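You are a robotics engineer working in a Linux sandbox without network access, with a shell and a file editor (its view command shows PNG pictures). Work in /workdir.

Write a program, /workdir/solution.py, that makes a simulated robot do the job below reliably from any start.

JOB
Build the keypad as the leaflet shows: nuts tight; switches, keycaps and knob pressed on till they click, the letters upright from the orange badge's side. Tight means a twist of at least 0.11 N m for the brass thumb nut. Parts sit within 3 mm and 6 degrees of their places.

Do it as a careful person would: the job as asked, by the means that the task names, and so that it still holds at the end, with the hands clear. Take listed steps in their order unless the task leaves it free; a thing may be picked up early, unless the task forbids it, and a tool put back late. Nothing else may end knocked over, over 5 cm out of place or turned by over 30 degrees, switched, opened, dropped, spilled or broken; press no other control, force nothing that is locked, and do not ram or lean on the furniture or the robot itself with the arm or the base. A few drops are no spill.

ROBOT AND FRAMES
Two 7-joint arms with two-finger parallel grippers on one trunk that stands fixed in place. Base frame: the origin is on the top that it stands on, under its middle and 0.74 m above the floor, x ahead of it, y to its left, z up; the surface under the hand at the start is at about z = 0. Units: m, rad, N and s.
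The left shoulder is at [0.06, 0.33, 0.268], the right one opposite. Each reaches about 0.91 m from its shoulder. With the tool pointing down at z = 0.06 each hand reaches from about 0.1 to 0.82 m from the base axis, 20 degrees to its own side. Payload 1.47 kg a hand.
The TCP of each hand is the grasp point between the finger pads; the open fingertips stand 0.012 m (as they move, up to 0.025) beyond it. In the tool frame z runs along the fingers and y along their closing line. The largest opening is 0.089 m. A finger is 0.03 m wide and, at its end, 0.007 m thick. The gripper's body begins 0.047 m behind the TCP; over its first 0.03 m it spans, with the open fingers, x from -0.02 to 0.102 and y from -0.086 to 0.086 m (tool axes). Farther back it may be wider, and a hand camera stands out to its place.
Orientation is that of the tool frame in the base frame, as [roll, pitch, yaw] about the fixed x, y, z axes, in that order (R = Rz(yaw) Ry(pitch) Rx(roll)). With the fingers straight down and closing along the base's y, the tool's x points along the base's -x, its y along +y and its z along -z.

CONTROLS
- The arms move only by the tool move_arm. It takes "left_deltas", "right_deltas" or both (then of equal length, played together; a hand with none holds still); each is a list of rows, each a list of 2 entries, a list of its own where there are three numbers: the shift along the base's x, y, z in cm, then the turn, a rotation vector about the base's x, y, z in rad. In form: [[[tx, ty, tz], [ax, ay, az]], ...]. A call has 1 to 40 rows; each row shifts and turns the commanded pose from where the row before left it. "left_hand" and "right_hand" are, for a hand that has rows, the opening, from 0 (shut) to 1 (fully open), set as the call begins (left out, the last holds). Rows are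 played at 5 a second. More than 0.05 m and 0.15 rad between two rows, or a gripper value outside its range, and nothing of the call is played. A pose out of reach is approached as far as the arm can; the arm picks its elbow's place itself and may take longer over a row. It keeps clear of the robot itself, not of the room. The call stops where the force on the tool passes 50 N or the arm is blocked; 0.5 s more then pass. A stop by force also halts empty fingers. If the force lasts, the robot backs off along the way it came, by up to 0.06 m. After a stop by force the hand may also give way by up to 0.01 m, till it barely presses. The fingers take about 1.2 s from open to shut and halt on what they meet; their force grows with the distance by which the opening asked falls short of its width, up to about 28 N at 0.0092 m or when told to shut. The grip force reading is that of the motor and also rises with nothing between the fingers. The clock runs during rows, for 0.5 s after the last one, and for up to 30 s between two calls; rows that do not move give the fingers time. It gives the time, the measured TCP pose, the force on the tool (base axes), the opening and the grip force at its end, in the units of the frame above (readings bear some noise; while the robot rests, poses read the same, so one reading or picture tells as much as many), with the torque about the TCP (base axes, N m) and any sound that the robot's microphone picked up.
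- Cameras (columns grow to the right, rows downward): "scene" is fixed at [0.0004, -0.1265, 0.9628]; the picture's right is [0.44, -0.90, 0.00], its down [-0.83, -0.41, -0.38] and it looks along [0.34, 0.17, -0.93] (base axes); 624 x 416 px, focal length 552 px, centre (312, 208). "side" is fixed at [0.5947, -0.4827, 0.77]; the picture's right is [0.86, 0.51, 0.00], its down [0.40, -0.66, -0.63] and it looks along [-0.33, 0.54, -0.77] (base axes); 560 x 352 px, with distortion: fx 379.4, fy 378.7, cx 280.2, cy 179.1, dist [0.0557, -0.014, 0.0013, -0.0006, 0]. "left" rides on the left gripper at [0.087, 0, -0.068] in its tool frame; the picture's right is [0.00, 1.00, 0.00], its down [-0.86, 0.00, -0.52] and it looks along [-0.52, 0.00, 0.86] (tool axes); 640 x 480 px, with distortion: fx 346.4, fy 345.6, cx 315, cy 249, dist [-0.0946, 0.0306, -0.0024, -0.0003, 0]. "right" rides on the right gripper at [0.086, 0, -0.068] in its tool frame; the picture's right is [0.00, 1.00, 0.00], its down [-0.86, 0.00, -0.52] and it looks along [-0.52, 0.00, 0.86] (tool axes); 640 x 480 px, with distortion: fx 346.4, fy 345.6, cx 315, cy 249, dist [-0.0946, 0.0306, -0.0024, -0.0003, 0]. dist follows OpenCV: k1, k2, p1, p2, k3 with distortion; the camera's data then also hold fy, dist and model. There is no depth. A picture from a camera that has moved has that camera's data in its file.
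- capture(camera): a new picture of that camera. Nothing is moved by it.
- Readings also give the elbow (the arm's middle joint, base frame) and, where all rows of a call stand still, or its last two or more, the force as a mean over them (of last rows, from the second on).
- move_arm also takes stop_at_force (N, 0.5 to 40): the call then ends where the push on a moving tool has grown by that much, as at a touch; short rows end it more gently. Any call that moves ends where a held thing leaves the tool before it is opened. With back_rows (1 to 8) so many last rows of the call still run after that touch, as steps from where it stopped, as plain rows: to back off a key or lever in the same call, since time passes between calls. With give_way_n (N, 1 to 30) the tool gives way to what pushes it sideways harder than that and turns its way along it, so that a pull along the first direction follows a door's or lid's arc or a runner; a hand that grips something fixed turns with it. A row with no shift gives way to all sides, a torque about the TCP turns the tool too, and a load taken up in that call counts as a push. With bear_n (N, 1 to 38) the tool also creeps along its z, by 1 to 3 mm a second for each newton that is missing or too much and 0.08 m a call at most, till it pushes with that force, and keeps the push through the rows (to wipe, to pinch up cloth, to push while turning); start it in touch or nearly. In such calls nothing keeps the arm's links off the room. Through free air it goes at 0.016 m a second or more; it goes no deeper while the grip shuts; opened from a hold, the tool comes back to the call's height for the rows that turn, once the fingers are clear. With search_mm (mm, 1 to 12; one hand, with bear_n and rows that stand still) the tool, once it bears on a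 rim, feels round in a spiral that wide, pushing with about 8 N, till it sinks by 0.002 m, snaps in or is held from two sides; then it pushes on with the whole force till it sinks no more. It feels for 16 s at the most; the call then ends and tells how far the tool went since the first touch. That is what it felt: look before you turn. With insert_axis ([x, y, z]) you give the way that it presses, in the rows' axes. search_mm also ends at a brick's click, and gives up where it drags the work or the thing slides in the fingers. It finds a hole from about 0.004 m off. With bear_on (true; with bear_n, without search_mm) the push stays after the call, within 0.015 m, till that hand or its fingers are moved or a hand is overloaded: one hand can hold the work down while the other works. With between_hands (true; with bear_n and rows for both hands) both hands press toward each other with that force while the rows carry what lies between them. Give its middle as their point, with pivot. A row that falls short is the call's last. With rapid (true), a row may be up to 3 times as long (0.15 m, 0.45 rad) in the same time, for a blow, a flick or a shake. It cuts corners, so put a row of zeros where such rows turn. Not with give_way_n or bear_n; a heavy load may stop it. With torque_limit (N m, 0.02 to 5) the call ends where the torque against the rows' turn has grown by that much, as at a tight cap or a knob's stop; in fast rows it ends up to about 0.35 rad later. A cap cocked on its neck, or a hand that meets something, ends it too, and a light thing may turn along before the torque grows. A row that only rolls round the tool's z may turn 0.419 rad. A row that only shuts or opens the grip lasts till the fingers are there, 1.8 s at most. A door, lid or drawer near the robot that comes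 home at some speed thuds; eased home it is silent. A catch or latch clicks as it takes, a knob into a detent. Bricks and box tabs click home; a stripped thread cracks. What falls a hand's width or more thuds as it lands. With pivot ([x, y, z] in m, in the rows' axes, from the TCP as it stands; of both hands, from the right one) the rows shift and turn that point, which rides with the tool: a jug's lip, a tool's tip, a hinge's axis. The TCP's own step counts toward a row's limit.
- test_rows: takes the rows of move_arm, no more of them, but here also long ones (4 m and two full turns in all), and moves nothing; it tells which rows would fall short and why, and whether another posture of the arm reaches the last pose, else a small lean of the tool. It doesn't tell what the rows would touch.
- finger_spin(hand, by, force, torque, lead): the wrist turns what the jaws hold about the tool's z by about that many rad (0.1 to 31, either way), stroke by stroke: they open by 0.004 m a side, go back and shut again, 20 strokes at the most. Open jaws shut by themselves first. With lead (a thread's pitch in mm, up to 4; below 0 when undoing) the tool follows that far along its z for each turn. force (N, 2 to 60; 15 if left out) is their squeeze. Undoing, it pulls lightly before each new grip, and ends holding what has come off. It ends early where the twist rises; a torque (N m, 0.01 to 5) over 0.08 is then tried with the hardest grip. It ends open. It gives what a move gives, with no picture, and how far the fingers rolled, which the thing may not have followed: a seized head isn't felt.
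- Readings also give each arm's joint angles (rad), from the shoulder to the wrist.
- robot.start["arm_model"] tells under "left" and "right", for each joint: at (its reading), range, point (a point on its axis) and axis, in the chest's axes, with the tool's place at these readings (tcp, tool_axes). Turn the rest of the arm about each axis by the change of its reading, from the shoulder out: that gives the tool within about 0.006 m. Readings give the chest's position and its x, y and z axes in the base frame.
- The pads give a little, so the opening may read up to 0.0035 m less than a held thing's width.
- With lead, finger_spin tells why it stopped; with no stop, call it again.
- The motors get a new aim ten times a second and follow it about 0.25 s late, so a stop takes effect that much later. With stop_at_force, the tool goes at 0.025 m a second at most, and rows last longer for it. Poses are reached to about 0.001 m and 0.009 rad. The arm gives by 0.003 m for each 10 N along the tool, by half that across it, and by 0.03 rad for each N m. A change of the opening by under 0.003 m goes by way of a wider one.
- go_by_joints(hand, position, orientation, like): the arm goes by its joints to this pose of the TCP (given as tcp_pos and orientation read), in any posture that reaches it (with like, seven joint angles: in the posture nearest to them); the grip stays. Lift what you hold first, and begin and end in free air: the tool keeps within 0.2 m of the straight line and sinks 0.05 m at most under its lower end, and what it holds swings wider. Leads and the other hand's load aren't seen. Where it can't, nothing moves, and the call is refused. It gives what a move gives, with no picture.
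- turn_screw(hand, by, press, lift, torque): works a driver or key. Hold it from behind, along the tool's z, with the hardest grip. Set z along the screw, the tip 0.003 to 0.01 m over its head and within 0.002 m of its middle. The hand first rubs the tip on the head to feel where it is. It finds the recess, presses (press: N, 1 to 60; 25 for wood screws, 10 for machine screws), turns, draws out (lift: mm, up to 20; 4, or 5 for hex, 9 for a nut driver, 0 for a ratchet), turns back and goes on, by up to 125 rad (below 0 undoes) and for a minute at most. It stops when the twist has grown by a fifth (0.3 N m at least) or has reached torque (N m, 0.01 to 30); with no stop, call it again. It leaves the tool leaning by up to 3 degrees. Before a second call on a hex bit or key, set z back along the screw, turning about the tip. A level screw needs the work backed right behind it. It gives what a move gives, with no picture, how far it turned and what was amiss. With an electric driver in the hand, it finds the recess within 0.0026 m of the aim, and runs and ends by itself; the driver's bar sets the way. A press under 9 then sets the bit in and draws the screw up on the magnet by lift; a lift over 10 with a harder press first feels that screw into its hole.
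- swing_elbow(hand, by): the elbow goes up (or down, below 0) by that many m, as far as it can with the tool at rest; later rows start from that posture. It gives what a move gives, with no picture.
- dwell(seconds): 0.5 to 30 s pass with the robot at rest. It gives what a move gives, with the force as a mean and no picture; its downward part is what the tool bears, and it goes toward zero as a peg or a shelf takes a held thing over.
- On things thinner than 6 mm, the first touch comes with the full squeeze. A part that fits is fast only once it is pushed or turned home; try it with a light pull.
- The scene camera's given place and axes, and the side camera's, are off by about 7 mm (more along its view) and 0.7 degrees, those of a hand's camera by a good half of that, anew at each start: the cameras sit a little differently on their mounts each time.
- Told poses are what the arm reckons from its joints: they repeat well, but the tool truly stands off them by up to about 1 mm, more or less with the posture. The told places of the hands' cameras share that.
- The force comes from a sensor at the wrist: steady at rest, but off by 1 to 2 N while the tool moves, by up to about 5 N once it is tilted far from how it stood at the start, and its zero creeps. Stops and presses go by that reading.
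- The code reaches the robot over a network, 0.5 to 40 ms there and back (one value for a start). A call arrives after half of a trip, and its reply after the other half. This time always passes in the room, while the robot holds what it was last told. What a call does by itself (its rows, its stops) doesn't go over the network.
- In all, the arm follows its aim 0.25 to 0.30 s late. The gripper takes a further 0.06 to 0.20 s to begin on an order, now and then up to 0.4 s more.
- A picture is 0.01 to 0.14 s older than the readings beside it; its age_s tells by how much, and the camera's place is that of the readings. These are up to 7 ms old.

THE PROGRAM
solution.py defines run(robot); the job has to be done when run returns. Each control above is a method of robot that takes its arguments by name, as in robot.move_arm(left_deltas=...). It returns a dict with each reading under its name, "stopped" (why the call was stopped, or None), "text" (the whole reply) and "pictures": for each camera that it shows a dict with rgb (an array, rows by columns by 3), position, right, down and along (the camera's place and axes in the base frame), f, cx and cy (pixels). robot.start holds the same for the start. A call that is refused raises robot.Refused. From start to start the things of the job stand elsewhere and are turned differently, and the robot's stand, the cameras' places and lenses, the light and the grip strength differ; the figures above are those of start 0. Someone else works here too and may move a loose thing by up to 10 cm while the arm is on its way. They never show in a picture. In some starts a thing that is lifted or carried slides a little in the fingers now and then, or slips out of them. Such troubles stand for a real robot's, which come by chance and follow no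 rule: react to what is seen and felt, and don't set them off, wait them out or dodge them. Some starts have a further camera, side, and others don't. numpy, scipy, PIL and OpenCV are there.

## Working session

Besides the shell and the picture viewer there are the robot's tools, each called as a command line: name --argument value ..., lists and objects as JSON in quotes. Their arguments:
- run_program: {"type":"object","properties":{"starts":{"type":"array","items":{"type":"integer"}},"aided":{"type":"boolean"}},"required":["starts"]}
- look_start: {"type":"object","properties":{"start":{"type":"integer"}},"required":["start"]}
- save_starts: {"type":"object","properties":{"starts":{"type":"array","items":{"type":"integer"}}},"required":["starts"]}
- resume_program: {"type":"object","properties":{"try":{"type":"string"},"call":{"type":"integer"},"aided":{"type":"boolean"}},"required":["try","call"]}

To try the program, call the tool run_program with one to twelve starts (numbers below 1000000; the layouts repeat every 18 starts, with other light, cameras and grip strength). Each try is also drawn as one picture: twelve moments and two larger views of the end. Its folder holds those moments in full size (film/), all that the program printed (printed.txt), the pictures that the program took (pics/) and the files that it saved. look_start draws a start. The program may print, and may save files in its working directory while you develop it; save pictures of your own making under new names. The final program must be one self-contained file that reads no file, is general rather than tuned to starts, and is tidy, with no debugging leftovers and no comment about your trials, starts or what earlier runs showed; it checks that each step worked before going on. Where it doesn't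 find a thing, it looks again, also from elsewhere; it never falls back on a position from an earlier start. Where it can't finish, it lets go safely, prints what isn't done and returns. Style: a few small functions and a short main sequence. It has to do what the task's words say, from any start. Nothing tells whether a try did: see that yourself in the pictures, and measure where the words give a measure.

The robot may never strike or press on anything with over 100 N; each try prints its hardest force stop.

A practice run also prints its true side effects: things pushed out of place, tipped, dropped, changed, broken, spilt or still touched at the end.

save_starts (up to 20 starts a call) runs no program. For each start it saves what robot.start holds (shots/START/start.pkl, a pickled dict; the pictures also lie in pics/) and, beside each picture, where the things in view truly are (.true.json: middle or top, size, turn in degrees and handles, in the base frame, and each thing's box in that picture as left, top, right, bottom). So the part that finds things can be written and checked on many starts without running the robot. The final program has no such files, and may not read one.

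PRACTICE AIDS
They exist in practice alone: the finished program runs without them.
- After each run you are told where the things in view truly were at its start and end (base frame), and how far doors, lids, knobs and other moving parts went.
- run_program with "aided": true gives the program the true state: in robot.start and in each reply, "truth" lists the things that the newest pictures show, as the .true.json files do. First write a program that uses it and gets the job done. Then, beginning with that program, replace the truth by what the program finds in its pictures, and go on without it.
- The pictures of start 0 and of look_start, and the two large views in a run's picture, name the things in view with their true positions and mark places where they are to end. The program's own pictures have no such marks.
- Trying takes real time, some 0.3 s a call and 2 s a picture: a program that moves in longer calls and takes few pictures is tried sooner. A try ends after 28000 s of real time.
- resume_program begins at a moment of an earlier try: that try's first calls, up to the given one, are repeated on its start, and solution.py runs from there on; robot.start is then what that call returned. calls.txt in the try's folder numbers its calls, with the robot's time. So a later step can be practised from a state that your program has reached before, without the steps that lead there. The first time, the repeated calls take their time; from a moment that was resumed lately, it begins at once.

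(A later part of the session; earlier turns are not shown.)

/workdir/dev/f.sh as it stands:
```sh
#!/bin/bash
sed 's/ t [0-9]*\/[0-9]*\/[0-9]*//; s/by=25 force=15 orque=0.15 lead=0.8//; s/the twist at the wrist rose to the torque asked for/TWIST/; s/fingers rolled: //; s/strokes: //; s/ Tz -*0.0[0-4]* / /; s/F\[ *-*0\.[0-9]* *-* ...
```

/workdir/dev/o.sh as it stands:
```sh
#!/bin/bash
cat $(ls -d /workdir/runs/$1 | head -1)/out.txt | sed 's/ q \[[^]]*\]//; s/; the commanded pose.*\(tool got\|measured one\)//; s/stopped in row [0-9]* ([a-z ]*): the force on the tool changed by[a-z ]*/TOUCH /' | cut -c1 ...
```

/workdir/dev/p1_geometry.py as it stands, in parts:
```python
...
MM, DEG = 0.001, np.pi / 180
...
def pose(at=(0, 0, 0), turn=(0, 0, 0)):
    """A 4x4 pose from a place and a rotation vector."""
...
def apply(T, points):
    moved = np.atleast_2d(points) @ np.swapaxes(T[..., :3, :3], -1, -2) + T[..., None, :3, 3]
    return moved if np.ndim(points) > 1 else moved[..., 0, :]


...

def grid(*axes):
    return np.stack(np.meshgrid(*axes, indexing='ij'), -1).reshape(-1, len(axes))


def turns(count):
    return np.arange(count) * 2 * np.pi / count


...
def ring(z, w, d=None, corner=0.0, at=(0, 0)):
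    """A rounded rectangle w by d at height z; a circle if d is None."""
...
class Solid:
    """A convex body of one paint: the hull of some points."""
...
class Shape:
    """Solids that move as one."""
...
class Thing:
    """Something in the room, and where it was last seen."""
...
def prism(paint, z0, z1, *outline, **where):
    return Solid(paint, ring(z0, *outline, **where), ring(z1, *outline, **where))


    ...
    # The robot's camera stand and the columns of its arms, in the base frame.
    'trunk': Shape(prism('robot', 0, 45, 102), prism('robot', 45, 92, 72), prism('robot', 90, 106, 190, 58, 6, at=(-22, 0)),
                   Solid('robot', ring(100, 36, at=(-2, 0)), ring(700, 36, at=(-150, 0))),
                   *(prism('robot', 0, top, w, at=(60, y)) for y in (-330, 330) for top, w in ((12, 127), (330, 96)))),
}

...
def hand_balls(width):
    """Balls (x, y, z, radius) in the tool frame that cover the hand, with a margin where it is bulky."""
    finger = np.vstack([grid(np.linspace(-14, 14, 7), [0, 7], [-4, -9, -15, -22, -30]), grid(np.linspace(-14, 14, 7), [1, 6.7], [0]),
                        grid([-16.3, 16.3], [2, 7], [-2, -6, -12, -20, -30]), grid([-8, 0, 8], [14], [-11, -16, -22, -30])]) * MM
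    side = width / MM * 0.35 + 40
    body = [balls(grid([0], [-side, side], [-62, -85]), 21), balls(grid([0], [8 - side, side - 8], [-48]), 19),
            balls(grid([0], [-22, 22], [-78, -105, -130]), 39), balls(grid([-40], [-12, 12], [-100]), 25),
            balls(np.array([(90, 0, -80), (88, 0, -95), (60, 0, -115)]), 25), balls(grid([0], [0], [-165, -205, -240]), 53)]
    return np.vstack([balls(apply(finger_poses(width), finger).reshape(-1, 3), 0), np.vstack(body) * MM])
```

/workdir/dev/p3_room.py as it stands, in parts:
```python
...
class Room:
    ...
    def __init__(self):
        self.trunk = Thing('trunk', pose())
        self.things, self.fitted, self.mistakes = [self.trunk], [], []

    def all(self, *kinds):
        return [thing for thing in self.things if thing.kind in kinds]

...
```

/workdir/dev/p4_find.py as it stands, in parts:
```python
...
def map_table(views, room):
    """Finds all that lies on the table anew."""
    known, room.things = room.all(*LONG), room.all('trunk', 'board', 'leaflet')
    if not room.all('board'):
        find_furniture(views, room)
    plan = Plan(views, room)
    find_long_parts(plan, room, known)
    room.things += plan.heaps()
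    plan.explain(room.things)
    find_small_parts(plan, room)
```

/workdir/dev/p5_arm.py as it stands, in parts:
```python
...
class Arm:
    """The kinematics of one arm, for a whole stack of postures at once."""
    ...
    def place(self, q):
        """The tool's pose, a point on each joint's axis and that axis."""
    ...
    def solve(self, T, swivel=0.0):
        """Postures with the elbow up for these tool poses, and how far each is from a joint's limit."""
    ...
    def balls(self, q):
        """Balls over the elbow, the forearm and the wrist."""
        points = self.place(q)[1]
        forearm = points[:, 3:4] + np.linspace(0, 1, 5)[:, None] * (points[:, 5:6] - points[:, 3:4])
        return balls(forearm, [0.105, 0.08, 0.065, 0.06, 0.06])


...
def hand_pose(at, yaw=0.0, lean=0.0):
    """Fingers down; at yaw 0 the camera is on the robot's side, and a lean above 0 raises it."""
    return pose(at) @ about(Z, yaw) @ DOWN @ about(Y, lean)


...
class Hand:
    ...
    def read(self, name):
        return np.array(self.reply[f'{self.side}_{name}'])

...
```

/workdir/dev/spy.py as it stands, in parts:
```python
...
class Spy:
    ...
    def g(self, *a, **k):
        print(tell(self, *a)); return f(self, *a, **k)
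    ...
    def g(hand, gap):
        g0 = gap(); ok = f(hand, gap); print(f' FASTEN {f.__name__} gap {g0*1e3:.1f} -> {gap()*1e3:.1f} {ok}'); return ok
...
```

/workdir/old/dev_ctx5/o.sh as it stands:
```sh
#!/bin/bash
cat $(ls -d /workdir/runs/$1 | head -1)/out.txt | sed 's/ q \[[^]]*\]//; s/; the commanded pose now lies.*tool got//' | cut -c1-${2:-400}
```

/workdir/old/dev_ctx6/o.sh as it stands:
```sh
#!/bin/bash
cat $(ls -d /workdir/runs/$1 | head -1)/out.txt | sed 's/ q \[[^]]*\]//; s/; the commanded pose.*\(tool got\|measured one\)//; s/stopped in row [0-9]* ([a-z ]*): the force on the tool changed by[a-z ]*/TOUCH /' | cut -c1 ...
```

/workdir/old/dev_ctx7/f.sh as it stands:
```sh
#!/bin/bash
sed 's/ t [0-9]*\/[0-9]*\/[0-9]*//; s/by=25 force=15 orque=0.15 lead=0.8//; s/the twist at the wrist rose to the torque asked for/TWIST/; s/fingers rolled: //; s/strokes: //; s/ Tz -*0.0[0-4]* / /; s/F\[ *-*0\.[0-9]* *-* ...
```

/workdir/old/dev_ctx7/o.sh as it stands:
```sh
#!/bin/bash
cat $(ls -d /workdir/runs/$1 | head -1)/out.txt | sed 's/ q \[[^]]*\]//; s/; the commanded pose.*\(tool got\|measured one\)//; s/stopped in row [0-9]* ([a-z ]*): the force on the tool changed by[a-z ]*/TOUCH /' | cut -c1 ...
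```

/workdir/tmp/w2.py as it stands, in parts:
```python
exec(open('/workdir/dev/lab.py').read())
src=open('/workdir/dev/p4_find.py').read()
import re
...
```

```bash
cd /workdir && cat > tmp/x4.py <<'EOF'
import sys; sys.path.insert(0,'/workdir/dev')
from load import *
start=pickle.load(open('/workdir/shots/0/start.pkl','rb'))
arms={s[0]:Arm(start,s) for s in('left','right')}
rows=[]; seen=set()
for f in sorted(glob.glob('/workdir/runs/02[0-9]_*/out.txt')):
    if '/023' in f or '/024' in f: continue
    q={}; w={}
    for line in open(f):
        m=re.match(r'    #(\d+) go_by_joints (\w) REFUSED \[(.*?)\] (\[.*?\])',line)
        if m:
            h=m[2]; o='l' if h=='r' else 'r'; key=(h,m[4])
            if o in q and h in q and key not in seen: seen.add(key); rows.append((0,h,np.array(eval(m[4])),q[o],q[h],f[14:25],m[1],w[h]))
            continue
        m=re.match(r'    #(\d+) (\w\w) (\w) .* w ([\d.]+) q (\[.*?\])',line)
        if m:
            h=m[3]; o='l' if h=='r' else 'r'
            if m[2]=='go' and o in q and h in q: rows.append((1,h,np.array(eval(m[5])),q[o],q[h],f[14:25],m[1],w[h]))
            q[h]=np.array(eval(m[5])); w[h]=float(m[4])/1e3
def seg(P,a,b):
    t=np.clip((P-a)@(b-a)/((b-a)@(b-a)),0,1); return norm(P-a-t[...,None]*(b-a),axis=-1)
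def feats(h,Q,qo,w):
    o='l' if h=='r' else 'r'
    T,p,_=arms[h].place(Q); To,po,_=arms[o].place(qo[None]); po=po[0]; To=To[0]
    B=hand_balls(round(w,3)); P=apply(T,B[:,:3]); r=B[:,3]; A=arms[h].balls(Q)
    segs=dict(col=(po[0]*[1,1,0]+[0,0,.047],po[0]),sh=(po[0]-[0,0,.04],po[0]+[0,0,.001]),up=(po[0],po[3]),fore=(po[3],po[5]),hand=(po[5],apply(To,np.array([0,0,-.03]))),pole=(np.array([0,0,.1]),np.array([-.15,0,.7])),own=(p[0,0]*[1,1,0]+[0,0,.047],p[0,0]))
    out={}
    for k,(a,b) in segs.items():
        d=seg(P,a,b)
        out['f_'+k]=d[:,r==0].min(); out['b_'+k]=(d-r)[:,r>0].min(); out['a_'+k]=(seg(A[...,:3],a,b)-A[...,3]).min()
    return out
G=[feats(h,g[None],qo,w) for ok,h,g,qo,qh,f,n,w in rows]; names=list(G[0])
D=np.array([list(g.values()) for g in G])*1e3
Pth=np.array([list(feats(h,np.linspace(qh,g,12),qo,w).values()) for ok,h,g,qo,qh,f,n,w in rows])*1e3
ok=np.array([r[0] for r in rows],bool)
pickle.dump((rows,D,Pth,names,ok),open('/workdir/tmp/refusals.pkl','wb'))
print(len(ok),(~ok).sum())
for k,nm in enumerate(names): print(nm,'accepted lowest',np.sort(D[ok,k])[[0,1,3,8,20]].round(),'path',np.sort(Pth[ok,k])[[0,1,3,8]].round(),'refused below lowest',(D[~ok,k]<D[ok,k].min()).sum())
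EOF
python3 tmp/x4.py
```

```text
1324 290
f_col accepted lowest [ 93.  95.  96. 101. 113.] path [93. 93. 95. 99.] refused below lowest 42
b_col accepted lowest [60. 61. 65. 69. 71.] path [54. 58. 60. 63.] refused below lowest 47
a_col accepted lowest [ 77.  82. 102. 111. 122.] path [ 77.  77.  82. 104.] refused below lowest 25
f_sh accepted lowest [121. 123. 124. 147. 159.] path [121. 121. 123. 126.] refused below lowest 6
b_sh accepted lowest [65. 76. 81. 84. 91.] path [65. 65. 76. 81.] refused below lowest 34
a_sh accepted lowest [ 77.  82. 102. 110. 121.] path [ 77.  77.  82. 104.] refused below lowest 25
f_up accepted lowest [144. 145. 149. 176. 188.] path [144. 144. 145. 150.] refused below lowest 7
b_up accepted lowest [ 80.  81.  84.  93. 109.] path [80. 80. 81. 84.] refused below lowest 64
a_up accepted lowest [ 77.  82. 102. 110. 122.] path [ 77.  77.  82. 104.] refused below lowest 23
f_fore accepted lowest [333. 334. 336. 341. 368.] path [321. 321. 327. 331.] refused below lowest 2
b_fore accepted lowest [ 80.  82.  91. 125. 151.] path [80. 80. 82. 90.] refused below lowest 7
a_fore accepted lowest [102. 102. 104. 150. 174.] path [102. 102. 102. 106.] refused below lowest 10
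f_hand accepted lowest [143. 144. 150. 159. 181.] path [120. 123. 132. 137.] refused below lowest 5
b_hand accepted lowest [23. 26. 27. 32. 56.] path [16. 16. 23. 26.] refused below lowest 46
a_hand accepted lowest [ 86.  87.  91.  93. 125.] path [81. 81. 87. 91.] refused below lowest 46
f_pole accepted lowest [29. 41. 42. 71. 88.] path [29. 29. 41. 61.] refused below lowest 0
b_pole accepted lowest [22. 23. 34. 37. 59.] path [22. 22. 23. 34.] refused below lowest 0
a_pole accepted lowest [-9.  2. 52. 57. 69.] path [-9. -9.  2. 53.] refused below lowest 2
f_own accepted lowest [106. 111. 117. 139. 164.] path [106. 106. 114. 121.] refused below lowest 0
b_own accepted lowest [ 64.  76.  84. 120. 130.] path [64. 64. 82. 89.] refused below lowest 0
a_own accepted lowest [59. 59. 62. 62. 70.] path [59. 59. 59. 62.] refused below lowest 0
```

```bash
cd /workdir && cat > tmp/x5.py <<'EOF'
import pickle, numpy as np
np.set_printoptions(precision=2, suppress=True, linewidth=200)
rows,D,Pth,names,ok=pickle.load(open('/workdir/tmp/refusals.pkl','rb'))
def test(th,M=D):
    bad=np.zeros(len(ok),bool)
    for k,v in th.items(): bad|=M[:,names.index(k)]<v
    print(th,'refused explained',(bad&~ok).sum(),'of',(~ok).sum(),'accepted lost',(bad&ok).sum()); return bad
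for bc in (60,70,76,85):
  for bu in (90,110,130):
    test(dict(f_col=77,b_col=bc,b_up=bu,a_up=bu+10,b_hand=80,a_hand=120))
bad=test(dict(f_col=77,b_col=70,b_up=110,a_up=120,b_hand=80,a_hand=120))
un=np.flatnonzero(~ok&~bad)
ks=[names.index(k) for k in ('f_col','b_col','b_up','a_up','b_fore','b_hand','a_hand','b_pole','a_pole','b_own')]
for i in un[::max(1,len(un)//25)]: print(rows[i][5][-2:],rows[i][6],rows[i][1],rows[i][2],round(rows[i][7]*1e3),D[i,ks].round().astype(int),Pth[i,ks].round().astype(int))
EOF
python3 tmp/x5.py
```

```text
{'f_col': 77, 'b_col': 60, 'b_up': 90, 'a_up': 100, 'b_hand': 80, 'a_hand': 120} refused explained 169 of 290 accepted lost 34
{'f_col': 77, 'b_col': 60, 'b_up': 110, 'a_up': 120, 'b_hand': 80, 'a_hand': 120} refused explained 258 of 290 accepted lost 39
{'f_col': 77, 'b_col': 60, 'b_up': 130, 'a_up': 140, 'b_hand': 80, 'a_hand': 120} refused explained 287 of 290 accepted lost 116
{'f_col': 77, 'b_col': 70, 'b_up': 90, 'a_up': 100, 'b_hand': 80, 'a_hand': 120} refused explained 185 of 290 accepted lost 49
{'f_col': 77, 'b_col': 70, 'b_up': 110, 'a_up': 120, 'b_hand': 80, 'a_hand': 120} refused explained 258 of 290 accepted lost 53
{'f_col': 77, 'b_col': 70, 'b_up': 130, 'a_up': 140, 'b_hand': 80, 'a_hand': 120} refused explained 287 of 290 accepted lost 116
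{'f_col': 77, 'b_col': 76, 'b_up': 90, 'a_up': 100, 'b_hand': 80, 'a_hand': 120} refused explained 202 of 290 accepted lost 61
{'f_col': 77, 'b_col': 76, 'b_up': 110, 'a_up': 120, 'b_hand': 80, 'a_hand': 120} refused explained 259 of 290 accepted lost 65
{'f_col': 77, 'b_col': 76, 'b_up': 130, 'a_up': 140, 'b_hand': 80, 'a_hand': 120} refused explained 287 of 290 accepted lost 116
{'f_col': 77, 'b_col': 85, 'b_up': 90, 'a_up': 100, 'b_hand': 80, 'a_hand': 120} refused explained 235 of 290 accepted lost 85
{'f_col': 77, 'b_col': 85, 'b_up': 110, 'a_up': 120, 'b_hand': 80, 'a_hand': 120} refused explained 267 of 290 accepted lost 87
{'f_col': 77, 'b_col': 85, 'b_up': 130, 'a_up': 140, 'b_hand': 80, 'a_hand': 120} refused explained 289 of 290 accepted lost 121
{'f_col': 77, 'b_col': 70, 'b_up': 110, 'a_up': 120, 'b_hand': 80, 'a_hand': 120} refused explained 258 of 290 accepted lost 53
37 156 r [1.44 0.4  0.   2.08 0.   0.66 0.92] 89 [109  76 114 170 221 239 301 156 109 435] [109  76 114 170 221 229 294 156 109 424]
38 194 r [1.39 0.45 0.   1.96 0.   0.73 0.35] 89 [107  80 110 161 211 206 270 194 124 471] [107  80 110 161 211 206 270 194 124 307]
38 196 r [ 1.37  0.45  0.    1.97  0.    0.73 -0.2 ] 89 [133  91 120 168 220 207 272 195 130 467] [133  91 120 168 220 207 272 195 130 307]
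38 299 r [ 1.37  0.44  0.    1.93  0.    0.77 -0.2 ] 89 [125  90 115 163 203 196 261 206 132 476] [125  90 115 163 203 195 261 202 132 426]
39 421 l [1.43 0.38 0.   2.08 0.   0.68 0.39] 89 [121  99 118 173 218 233 299 159 113 443] [121  69 118 173 218 227 291 150 113 443]
39 447 l [1.43 0.37 0.   2.05 0.   0.72 0.38] 89 [115  94 113 168 205 222 290 166 115 449] [115  80 113 168 205 222 290 165 115 443]
39 461 l [ 1.38  0.41  0.    1.99  0.    0.75 -1.24] 89 [143  74 120 170 210 209 274 159 129 440] [143  66 119 170 210 209 274 149 129 440]
39 494 l [ 1.36  0.47  0.    1.94  0.    0.74 -1.78] 89 [126 107 120 167 219 199 264 193 133 450] [126  61 120 167 219 199 264 149 120 440]
39 554 l [ 1.37  0.44  0.    1.94  0.    0.76 -1.77] 89 [121 102 116 165 206 197 262 193 132 451] [121  62 116 165 206 197 262 151 122 440]
39 559 l [ 1.41  0.37  0.    2.05  0.    0.72 -0.17] 89 [139  77 119 173 209 225 289 173 121 449] [139  77 119 173 209 225 289 164 121 440]
41 36 l [1.46 0.17 0.   2.12 0.   0.86 1.99] 89 [142 125 129 184 171 242 304 112 112 399] [142 125 129 184 171 242 304 112 112 167]
41 38 l [1.47 0.15 0.   2.14 0.   0.85 2.52] 89 [165 121 125 187 171 248 310 111 109 386] [165 121 125 187 171 248 310 111 109 167]
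41 59 l [1.46 0.11 0.   2.15 0.   0.88 2.51] 89 [173 129 130 195 171 249 312 109 114 380] [142 125 126 187 164 239 302 108 114 380]
41 133 l [ 1.51  0.27  0.    2.17 -0.09  0.69  0.41] 89 [138  90 114 177 196 252 325 124  86 420] [132  90 114 177 196 248 319 124  86 381]
41 134 l [ 1.51  0.27  0.    2.17 -0.09  0.69 -2.74] 89 [138 113 114 177 196 268 325  77  86 378] [125  83 110 177 196 237 319  77  86 378]
42 143 r [ 1.35  0.53  0.    1.85 -0.    0.76  0.31] 89 [107  76 113 156 216 181 245 224 131 495] [107  76 113 156 216 181 245 224 131 385]
43 382 l [ 1.35  0.5   0.    1.87 -0.    0.77  0.83] 89 [111  82 116 159 209 182 247 221 133 486] [111  80 116 159 209 166 231 221 133 486]
44 293 r [1.46 0.34 0.   2.13 0.   0.66 1.46] 89 [115  87 120 178 217 251 313 130 101 407] [115  87 120 178 217 251 313 130 101 301]
44 300 r [ 1.47  0.3   0.    2.13 -0.13  0.7  -1.61] 89 [119  88 115 177 201 253 312 136 100 406] [119  88 115 177 201 247 311 133 100 403]
44 301 r [ 1.47  0.31  0.    2.13 -0.13  0.7  -1.61] 89 [120  88 115 177 204 254 312 135  99 405] [120  88 115 177 204 247 311 132  99 403]
44 303 r [ 1.84  0.54  0.    1.99 -1.02  1.21  2.49] 89 [116  81 163 160 256 327 398  74 -21 396] [116  81 110 143 220 273 320  74 -21 364]
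44 305 r [ 1.47  0.29  0.    2.13 -0.13  0.71 -1.61] 89 [119  88 116 177 198 252 311 137 101 406] [119  88 116 177 198 252 311 117 101 364]
44 306 r [ 1.48  0.3   0.    2.13 -0.14  0.7  -1.6 ] 89 [116  85 113 175 199 255 313 134  97 406] [116  85 113 175 199 255 313 116  97 364]
44 307 r [ 1.83  0.53  0.    1.99 -1.03  1.2   2.49] 89 [112  77 159 155 251 321 393  80 -17 399] [112  77 109 142 218 273 320  80 -17 364]
44 368 l [ 1.63  0.3   0.    2.23 -0.    0.61  1.11] 89 [141 120 117 181 209 314 364  85  41 390] [141  76 117 181 209 298 354  80  41 390]
44 382 l [ 1.56  0.27  0.    2.22 -0.    0.65 -0.54] 89 [151  90 119 183 207 290 346  88  67 409] [151  81 119 183 207 290 346  82  57 398]
44 397 l [ 1.53  0.32  0.    2.21 -0.    0.62 -1.09] 89 [135 113 122 185 224 285 343  75  73 394] [135  82 122 185 221 285 343  74  57 394]
44 422 l [ 1.53  0.31  0.    2.18 -0.    0.66  1.53] 89 [120  87 115 177 211 276 333  95  76 391] [120  75 115 177 211 276 333  80  69 391]
44 488 l [ 1.62  0.28  0.    2.21 -0.    0.65  1.09] 89 [136 115 110 175 198 302 355  93  47 394] [136  74 110 175 198 293 354  82  47 394]
47 446 l [ 1.47  0.36  0.    2.12 -0.    0.66  2.51] 89 [149 103 115 174 216 251 311 120  97 406] [149 103 115 174 216 246 311 120  97 156]
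47 447 l [ 1.44  0.37  0.    2.11 -0.    0.66  3.01] 89 [146 108 121 177 222 244 306 127 107 389] [146 108 121 177 222 244 306 127 107 156]
47 448 l [ 1.49  0.33  0.    2.17 -0.    0.64  2.01] 89 [131 114 120 181 220 266 325  94  88 404] [131 114 120 181 220 257 322  94  88 156]
```

```bash
cd /workdir && for s in 37 39 41 42 43 44 47; do dev/o.sh 020_start$s | dev/f.sh 190 | grep -B4 "pop" | grep -v "^ *\(bring\|follow\|inspect\)" | sed "s/^/$s/"; done | cut -c1-200
```

```text
39 #220 mo l [ 285.3 -154.8 65.1] y-189 l0 w 14.4 
39 #221 mo l [ 284.3 -154.4 55. ] y-189 l-0 force=7 F[-1.2 1.4 1.5] w 14.4 TOUCH ['heard: snap']
39 FASTEN press_on gap 9.7 -> -0.4 True
39 #222 mo l [ 284.8 -151.4 54.9] y-189 l-0 _hand=0.241 F[-2.2 7.8 4.7] Tz -0.12 w 20.1 
39 #223 mo l [ 285.4 -155. 104.8] y-189 l0 force=18 w 21.6 ['heard: pop']
41 #415 mo r [232.7 238.3 57.6] y89 l0 w 14.4 
41 #416 mo r [232.3 238.7 47.9] y89 l-0 force=7 F[-0.9 -1.1 5.8] w 14.4 ['heard: snap']
41 FASTEN press_on gap 10.1 -> 0.4 True
41 #417 mo r [235.5 238.6 47.8] y89 l-0 _hand=0.241 F[ 3.7 1.1 -0.2] Tz -0.1 w 20.7 
41 #418 mo r [232.3 238.4 93.5] y89 l-0 force=18 w 21.1 ['heard: pop']
41--
41 #483 mo r [229.4 234.6 57. ] y-269 l0 w 14.4 
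41 #484 mo r [229.3 235.5 47.6] y-269 l-0 force=7 F[ 0. -1.3 6.8] w 14.4 ['heard: snap']
41 FASTEN press_on gap 9.7 -> 0.3 True
41 #485 mo r [232.7 235.3 47.6] y-269 l-0 _hand=0.241 F[ 4. 1.8 -0.7] w 20.7 
41 #486 mo r [229.2 234.8 93.5] y-269 l-0 force=18 w 21.5 ['heard: pop']
41--
41 #549 mo l [276.2 235.2 66.9] y2 l5 _hand=0.242 w 21.8 
41 #550 mo l [274.9 235.6 47.9] y2 l5 force=4 w 21.8 TOUCH 
41 #552 mo l [274.9 235.2 48. ] y2 l5 _hand=0.028 F[ 0.1 -2.3 0.5] w 14.4 
41 #553 mo l [276.8 235.4 98.1] y2 l5 force=18 w 14.4 ['heard: pop']
43 #203 mo l [338.9 -25.5 63.9] y-104 l1 w 14.3 
43 #204 mo l [338.8 -25.8 64.7] y-104 l1 w 14.3 
43 #205 mo l [338.6 -25.8 55.4] y-104 l1 force=7 w 14.3 TOUCH ['heard: snap']
43 FASTEN press_on gap 10.4 -> 1.1 True
43 #206 mo l [338.7 -25.7 55.5] y-104 l1 _hand=0.24 w 21.6 ['heard: pop']
47 #328 mo l [295.5 -73.3 65.8] y88 l1 w 14.4 
47 #329 mo l [295.1 -73.1 64.8] y88 l0 w 14.4 
47 #330 mo l [295. -72.2 54.8] y88 l0 force=7 w 14.4 TOUCH ['heard: snap']
47 FASTEN press_on gap 9.4 -> -0.6 True
47 #331 mo l [295.1 -72.7 55. ] y88 l1 _hand=0.241 F[-0.1 -0.3 -1.1] w 21.6 ['heard: pop']
```

```bash
cd /workdir && for s in 39 42 43 47; do dev/o.sh 020_start$s | dev/f.sh 250 | grep -B1 -A1 "FASTEN press_on" | grep -v '^--' | sed 's/^ *//; s/#[0-9]* mo //; s/\[[-0-9. ]*\] y/y/; s/ l-*0 / /; s/TOUCH.*\(\[.heard\)/T \1/' | cut -c1-90 | paste - - - | sed "s/^/$s /; s/FASTEN press_on//"; done | cut -c1-220
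```

```text
39 l y-189 force=7 F[-1.2 1.4 1.5] w 14.4 T ['heard: snap']	 gap 9.7 -> -0.4 True	l y-189 _hand=0.241 F[-2.2 7.8 4.7] Tz -0.12 w 20.1 
39 l y-99 force=16 F[0.6 0.2 1.3] w 14.4 T ['heard: snap']	 gap 10.1 -> -0.5 True	l y-99 _hand=0.241 w 21.6 
39 l y81 force=7 w 14.4 T ['heard: snap']	 gap 10.4 -> -0.4 True	l y81 _hand=0.241 w 21.6 
39 l y81 force=7 F[ 1. -1.2 -1.8] w 14.4 T ['heard: snap']	 gap 9.9 -> -0.6 True	l y81 _hand=0.241 F[ 1. -0.3 0.7] w 21.3 
39 l y80 force=7 w 14.4 T ['heard: snap']	 gap 10.4 -> -0.2 True	l y80 _hand=0.241 w 21.3 
39 r y-99 force=16 F[ 1.8 -2.4 0.5] w 18.0 T ['heard: snap, snap']	 gap 9.5 -> -1.2 True	r y-99 _hand=0.281 w 25.2 
39 l y-99 ear_n=12 ch_mm=3 F[ 0.1 -0.9 1.6] w 18.0 stopped in row 3 (left hand): it sank and 	 gap 10.6 -> -1.5 True	l y-99 _hand=0.281 w 25.2 
39 r y81 ear_n=12 ch_mm=3 F[0.2 0. 1.2] w 18.0 stopped in row 3 (right hand): it sank and bea	 gap 9.5 -> -0.5 True	r y81 _hand=0.281 w 25.2 
39 l y80 ear_n=12 ch_mm=3 F[-0.1 0.3 1.8] w 18.0 stopped in row 3 (left hand): it sank and be	 gap 10.3 -> -0.5 True	l y80 _hand=0.281 F[ 0.3 -0.2 1.1] w 25.2 
42 l y-91 force=7 w 14.4 T ['heard: snap']	 gap 9.7 -> 0.0 True	l y-91 _hand=0.241 w 21.6 
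42 l y-91 l-1 force=7 F[ 0. -1.3 0.9] w 14.4 T ['heard: snap']	 gap 10.0 -> -0.5 True	l y-91 l-1 _hand=0.241 w 21.6 
42 l y-90 ear_n=12 ch_mm=3 w 14.4 stopped in row 3 (left hand): it sank and bears again, or i	 gap 10.0 -> -0.4 True	l y-90 _hand=0.241 w 21.6 
42 l y-91 ear_n=12 ch_mm=3 w 14.4 stopped in row 3 (left hand): it sank and bears again, or i	 gap 10.0 -> -0.6 True	l y-91 _hand=0.241 w 21.6 
42 l y90 ear_n=12 ch_mm=3 F[-0.1 1. 0.9] w 14.4 stopped in row 3 (left hand): it sank and bea	 gap 10.1 -> -0.4 True	l y90 _hand=0.241 w 21.6 
42 r y90 ear_n=12 ch_mm=3 w 17.9 stopped in row 3 (right hand): it sank and bears again, or i	 gap 9.6 -> -0.9 True	r y90 _hand=0.28 w 25.3 
42 r y-91 ear_n=12 ch_mm=3 w 17.9 stopped in row 3 (right hand): it sank and bears again, or 	 gap 9.5 -> -0.9 True	r y-91 _hand=0.28 w 25.3 
42 r y89 ear_n=12 ch_mm=3 w 17.9 stopped in row 3 (right hand): it sank and bears again, or i	 gap 9.5 -> -1.0 True	r y89 _hand=0.28 w 25.3 
42 r y90 ear_n=12 ch_mm=3 w 17.9 stopped in row 3 (right hand): it sank and bears again, or i	 gap 10.4 -> -0.5 True	r y90 _hand=0.28 w 24.3 
42 r y-91 l-1 ear_n=12 ch_mm=3 w 17.9 stopped in row 3 (right hand): it sank and bears again,	 gap 9.4 -> -0.8 True	r y-91 l-1 _hand=0.28 w 24.3 
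42 r y90 force=7 F[0.2 0.2 1. ] w 19.5 T ['heard: snap']	 gap 9.8 -> 1.0 True	r y90 _hand=0.298 w 26.9 
43 l y76 force=7 w 14.3 T ['heard: snap']	 gap 10.1 -> 0.4 True	l y76 _hand=0.24 w 21.6 
43 l y-104 l1 force=7 w 14.3 T ['heard: snap']	 gap 10.4 -> 1.1 True	l y-104 l1 _hand=0.24 w 21.6 ['heard: pop']
43 l y76 ear_n=12 ch_mm=3 w 14.3 stopped in row 3 (left hand): it sank and bears again, or is	 gap 10.2 -> 0.7 True	l y76 _hand=0.24 w 21.6 
43 r y76 force=7 F[ 1. 3.2 -0.4] w 14.3 T ['heard: snap']	 gap 10.5 -> -0.9 True	r y76 _hand=0.24 F[-0.5 -1.2 2.2] w 21.6 
43 l y-104 force=7 F[ 0.4 -1.9 -2.2] w 14.3 T ['heard: snap']	 gap 10.5 -> 0.5 True	l y-104 _hand=0.24 F[-0.3 -1.1 -0.3] w 21.6 
43 l y76 l-1 ear_n=12 ch_mm=3 F[ 0.2 -1.4 0.6] w 18.1 stopped in row 3 (left hand): it sank a	 gap 9.4 -> -0.9 True	l y76 l-1 _hand=0.282 F[-0.3 -1.3 0.1] w 25.7 
43 r y76 force=7 F[1.2 2.7 0.1] w 18.1 T ['heard: snap']	 gap 9.9 -> -0.6 True	r y76 _hand=0.282 w 25.1 
43 l y76 l-1 ear_n=12 ch_mm=3 F[-0.7 -1.2 0.3] w 18.1 stopped in row 3 (left hand): it sank a	 gap 9.8 -> -0.5 True	l y76 l-1 _hand=0.282 F[-0.1 -1. -0.4] w 25.7 
43 r y76 ear_n=12 ch_mm=3 w 18.1 stopped in row 3 (right hand): it sank and bears again, or i	 gap 9.5 -> -1.3 True	r y76 _hand=0.282 w 25.1 
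43 r y-104 force=7 F[ 0.1 -0.1 -1.8] w 18.1 T ['heard: snap']	 gap 10.2 -> -1.0 True	r y-104 _hand=0.282 w 25.1 
43 l y-104 l1 force=7 F[-0.2 -1.3 0.2] w 19.7 T ['heard: snap']	 gap 10.3 -> 1.2 True	l y-104 l1 _hand=0.3 F[-0.3 -1.3 -0.1] w 26.7 
47 r y88 force=7 F[ 0.1 1.6 -2.2] w 14.4 T ['heard: snap']	 gap 10.2 -> -0.6 True	r y88 _hand=0.241 w 21.6 
47 l y-93 force=7 w 14.4 T ['heard: snap']	 gap 10.0 -> -0.2 True	l y-93 _hand=0.241 w 21.6 
47 l y-93 force=7 F[-1.1 0.3 -0.5] w 14.4 T ['heard: snap']	 gap 10.1 -> -0.1 True	l y-93 _hand=0.241 w 21.6 
47 l y-93 force=7 w 14.4 T ['heard: snap']	 gap 10.5 -> 0.0 True	l y-93 _hand=0.241 F[-0.5 -0.1 -1. ] w 21.6 
47 l y88 force=7 w 14.4 T ['heard: snap']	 gap 9.4 -> -0.6 True	l y88 l1 _hand=0.241 F[-0.1 -0.3 -1.1] w 21.6 ['heard: pop']
47 r y87 ear_n=12 ch_mm=3 F[-0.4 0. 1.1] w 18.0 stopped in row 3 (right hand): it sank and be	 gap 9.6 -> -0.1 True	r y87 _hand=0.281 w 24.8 
47 r y87 ear_n=12 ch_mm=3 w 18.0 stopped in row 3 (right hand): it sank and bears again, or i	 gap 9.4 -> -1.3 True	r y87 _hand=0.281 w 25.2 
47 l y-93 ear_n=12 ch_mm=3 w 18.0 stopped in row 3 (left hand): it sank and bears again, or i	 gap 9.8 -> -1.1 True	l y-93 _hand=0.281 F[ 0.1 0.1 -1.3] w 24.8 
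47 r y-93 l-1 ear_n=12 ch_mm=3 w 18.0 stopped in row 3 (right hand): it sank and bears again,	 gap 10.3 -> -1.3 True	r y-93 l-1 _hand=0.281 w 25.2 
47 l y87 l1 force=7 w 18.0 T ['heard: snap']	 gap 10.2 -> 1.8 True	l y87 l1 _hand=0.281 F[ 0.4 -0.1 -1.3] w 25.2 
47 r y-93 ear_n=12 ch_mm=3 w 20.0 stopped in row 3 (right hand): it sank and bears again, or 	 gap 10.0 -> 0.4 True	r y-93 _hand=0.304 w 26.8 
```

```bash
cd /workdir && grep -h "FASTEN screw_on\|FASTEN lay_on" runs/020_*/out.txt | awk '{print $2,$4,$6,$7}' | sort | tr '\n' ';'; echo; grep -h "confirm" runs/020_*/out.txt | awk '{print $2,$6}' | sort | tr '\n' ';' | sed 's/;\(foam\|circuit\|plate\|nut\|switch\|red\|green\|yellow\|blue\|white\|knob\) / /g' | cut -c1-700; echo; dev/o.sh 020_start47 | dev/f.sh 200 | grep -B14 -A3 "did not come tight"; dev/o.sh 020_start47 | dev/f.sh 200 | grep -B7 "FASTEN screw"
```

```text
lay_on 17.3 1.1 True;lay_on 17.3 1.3 True;lay_on 17.5 0.9 True;lay_on 17.6 10.8 False;lay_on 18.0 1.3 True;lay_on 18.1 -0.0 True;lay_on 18.1 0.2 True;lay_on 18.1 0.9 True;lay_on 18.2 0.3 True;lay_on 18.3 1.5 True;lay_on 18.4 0.7 True;lay_on 18.5 3.7 False;lay_on 18.6 0.7 True;lay_on 18.8 0.6 True;lay_on 18.9 8.6 False;lay_on 19.0 3.1 True;lay_on 19.1 0.9 True;lay_on 19.5 3.5 True;lay_on 19.9 3.0 True;lay_on 19.9 3.4 True;lay_on 20.0 2.9 True;lay_on 20.4 0.7 True;lay_on 20.4 7.7 False;lay_on 20.5 2.8 True;lay_on 20.5 5.7 True;lay_on 20.6 3.1 True;lay_on 20.6 3.2 True;lay_on 20.6 3.6 True;lay_on 20.8 3.9 True;lay_on 21.2 4.2 True;lay_on 21.4 2.6 True;lay_on 21.7 3.7 True;screw_on -0.1 -0.8 True;screw_on 0.6 -0.2 True;screw_on 10.0 -1.4 True;screw_on 10.2 -1.3 True;screw_on 10.3 -1.0 True;screw_on 10.6 -1.0 True;screw_on 9.4 -0.8 True;screw_on 9.4 0.2 True;screw_on 9.5 -1.8 True;screw_on 9.5 -2.6 True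;screw_on 9.5 0.2 True;screw_on 9.6 -2.0 True;screw_on 9.7 -2.4 True;screw_on 9.8 -0.9 True;screw_on 9.8 1.0 True;screw_on 9.9 -0.0 True;screw_on 9.9 -0.4 True;
blue 0.80 0.83 0.84 0.86 0.87 0.83 0.86 0.86 0.87 0.88 0.88 0.89 0.92 0.96 0.97 1.00 1.00 1.00 1.00 1.00 1.00 1.00 1.00 1.00 0.78 0.85 0.85 0.86 0.87 0.64 0.68 0.72 0.74 0.57 0.65 0.69 0.69 0.79 0.79 0.80 0.80 0.81 0.81 0.82 0.83 0.84 0.84 0.88 0.91 0.92 0.78 0.78 0.79 0.80 0.86 0.94 0.95 0.96 0.97 0.77 0.81 0.83 0.86 0.89 0.50 0.53 0.54 0.59 0.67 0.71 0.74 0.74 0.76 0.76 0.77 0.78 0.79 0.80 0.80 0.80 0.80 0.81 0.81 0.81 0.81 0.82 0.83 0.84 0.85 0.85 0.86 0.86 0.86 0.87 0.90 0.84 0.86 0.87 0.93 0.78 0.82 0.84 0.85 0.88;

 #171 mo r [291.9 -14.9 60.8] y87 l1 force=4 w 17.6 TOUCH 
 #172 fi r [291.2 -14.4 58.6] y77 l1 w 27.6 ['15.882', '6']
 #173 fi r [291.2 -13.9 55.3] y86 l0 w 27.6 ['15.533', '6']
 #174 fi r [291.1 -14.2 54.7] y-109 l-0 w 26.8 TWIST ['3.526', '5']
 #175 mo r [291.3 -14.3 54.9] y-109 l-0 _hand=0.0 w 17.6 
 #176 mo r [291.3 -14.3 54.9] y-115 l-0 w 17.6 
 #177 mo r [291.2 -14.3 54.9] y-121 l-0 w 17.6 
 #178 mo r [291.2 -14.3 54.9] y-126 l-0 w 17.6 
 #179 mo r [291.2 -14.2 54.9] y-132 l-0 w 17.6 
 #180 mo r [291.1 -14.2 54.9] y-138 l-0 w 17.6 
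 #181 mo r [291.1 -14.2 54.9] y-144 l-0 w 17.6 
 #182 mo r [291.1 -14.2 54.8] y-150 l-0 w 17.6 
 #183 mo r [291.1 -14.3 54.8] y-150 l-0 _hand=0.277 w 24.4 
 #184 mo r [290.8 -14.5 105.7] y-150 l-0 force=18 w 24.8 
Trying again: the nut did not come tight.
 #185 mo r [290.8 -14.6 104.8] y-150 l-0 _hand=1.0 w 88.8 
 #186 go r [266.7 -27.2 81.2] y-150 l-0 w 88.8 
 #188 go r [292.9 12.1 81.4] y90 l0 w 88.8 
 #126 mo r [ 285.3 -187.7 61.7] y-182 l1 force=4 w 17.6 TOUCH 
 #127 fi r [ 285.1 -187.8 58.6] y27 l-1 w 27.6 ['18.326', '7']
 #128 fi r [ 285.1 -187.7 56.2] y26 l-0 w 27.6 ['15.708', '6']
 #129 fi r [ 285.5 -187.5 55.4] y-164 l1 w 27.6 TWIST ['3.194', '4']
 #130 mo r [ 285.5 -187.5 55.4] y-164 l1 _hand=0.0 Tz -0.05 w 17.2 
 #131 mo r [ 285.4 -187.5 55.2] y-170 l1 F[-0.2 -1.5 0. ] Tz 0.16 w 17.6 
 #132 mo r [ 285.4 -187.5 55.1] y-176 l1 Tz 0.17 w 17.6 
 FASTEN screw_on gap 9.6 -> -2.0 True
--
 #195 mo r [291.1 -14.8 57.1] y-262 l-0 _hand=0.064 w 17.2 
 #196 mo r [291.1 -14.8 57.1] y-261 l-0 force=4 w 17.2 
 #197 fi r [291.4 -15.3 56.4] y-68 l-0 w 27.6 TWIST ['0.541', '2']
 #198 mo r [291.4 -15.3 56.4] y-68 l-0 _hand=0.0 w 17.2 
 #199 mo r [291.2 -15.1 56.4] y-73 l0 Tz 0.11 w 17.6 
 #200 mo r [291.1 -15. 56.4] y-79 l0 Tz 0.15 w 17.6 
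 #201 mo r [291. -15. 56.4] y-84 l0 Tz 0.17 w 17.6 
 FASTEN screw_on gap -0.1 -> -0.8 True
```

```bash
cd /workdir && python3 - <<'EOF'
import re
def sub(path, old, new, count=1):
    s = open(path).read(); assert s.count(old) >= 1, (path, old); open(path, 'w').write(s.replace(old, new) if count == 0 else s.replace(old, new, count))
g = 'dev/p1_geometry.py'
sub(g, """    'trunk': Shape(prism('robot', 0, 45, 102), prism('robot', 45, 92, 72), prism('robot', 90, 106, 190, 58, 6, at=(-22, 0)),
                   Solid('robot', ring(100, 36, at=(-2, 0)), ring(700, 36, at=(-150, 0))),
                   *(prism('robot', 0, top, w, at=(60, y)) for y in (-330, 330) for top, w in ((12, 127), (330, 96)))),
""", """    'stand': Shape(prism('robot', 0, 45, 102), prism('robot', 45, 92, 72), prism('robot', 90, 106, 190, 58, 6, at=(-22, 0)),
                   Solid('robot', ring(100, 36, at=(-2, 0)), ring(700, 36, at=(-150, 0)))),
    'columns': Shape(*(prism('robot', 0, top, w, at=(60, y)) for y in (-330, 330) for top, w in ((12, 127), (330, 96)))),
""")
sub(g, """                        grid([-16.3, 16.3], [2, 7], [-2, -6, -12, -20, -30]), grid([-8, 0, 8], [14], [-11, -16, -22, -30])]) * MM
""", """                        grid([-16.3, 16.3], [2, 7], [-2, -6, -12, -20, -30]), grid([-8, 0, 8], [14], [-11, -16, -22, -30]),
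                        grid([-8, 0, 8], [10], [-5]), grid([-8, 0, 8], [12.5], [-8])]) * MM
""")
sub(g, """def grid(*axes):""", """def from_line(points, a, b):
    \"\"\"How far the points are from the stretch between a and b.\"\"\"
    share = np.clip((points - a) @ (b - a) / ((b - a) @ (b - a)), 0, 1)
    return norm(points - a - share[..., None] * (b - a), axis=-1)


def grid(*axes):""")
r = 'dev/p3_room.py'
sub(r, """        self.trunk = Thing('trunk', pose())
        self.things, self.fitted, self.mistakes = [self.trunk], [], []
""", """        self.things, self.fitted, self.mistakes = [Thing('stand', pose()), Thing('columns', pose())], [], []
        self.surveyed = False
""")
sub('dev/p4_find.py', "room.all('trunk', 'board', 'leaflet')", "room.all('stand', 'columns', 'board', 'leaflet')")
EOF
python3 - <<'EOF'
import sys; sys.path.insert(0,'/workdir/dev')
from load import *
start=pickle.load(open('/workdir/shots/0/start.pkl','rb'))
a=Arm(start,'left')
for at in ([.27,.44,.27],[.25,.42,.45],[.25,.42,.5],[.22,.42,.5],[.28,.42,.5],[.28,.42,.42]):
    q,s=a.solve(hand_pose(at,turns(8))); print(at,q[2],s.round(2),a.place(q[2:3])[1][0,[3,5]].ravel())
EOF
```

```text
[0.27, 0.44, 0.27] [-0.482 -0.869  0.     2.606 -0.     1.404 -2.053] [0.4  0.22 0.55 0.55 0.55 0.55 0.55 0.55] [-0.108  0.242  0.497  0.203  0.405  0.517]
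[0.25, 0.42, 0.45] [-0.441 -0.77   0.     2.018 -0.     1.893 -2.012] [0.35 0.26 1.04 1.14 1.14 1.14 1.14 1.14] [-0.09   0.259  0.515  0.181  0.387  0.697]
[0.25, 0.42, 0.5] [-0.441 -0.674  0.     1.8   -0.     2.015 -2.012] [0.35 0.26 1.04 1.09 1.09 1.09 1.09 1.09] [-0.068  0.27   0.53   0.181  0.387  0.747]
[0.22, 0.42, 0.5] [-0.511 -0.744  0.     1.832 -0.     2.054 -2.082] [0.42 0.19 0.97 1.05 1.05 1.05 1.05 1.05] [-0.079  0.252  0.519  0.154  0.383  0.747]
[0.28, 0.42, 0.5] [-0.387 -0.599  0.     1.761 -0.     1.98  -1.958] [0.3  0.31 1.1  1.13 1.13 1.13 1.13 1.09] [-0.053  0.284  0.539  0.21   0.391  0.747]
[0.28, 0.42, 0.42] [-0.387 -0.736  0.     2.099 -0.     1.778 -1.958] [0.3  0.31 1.06 1.06 1.06 1.06 1.06 1.06] [-0.086  0.271  0.52   0.21   0.391  0.667]
```

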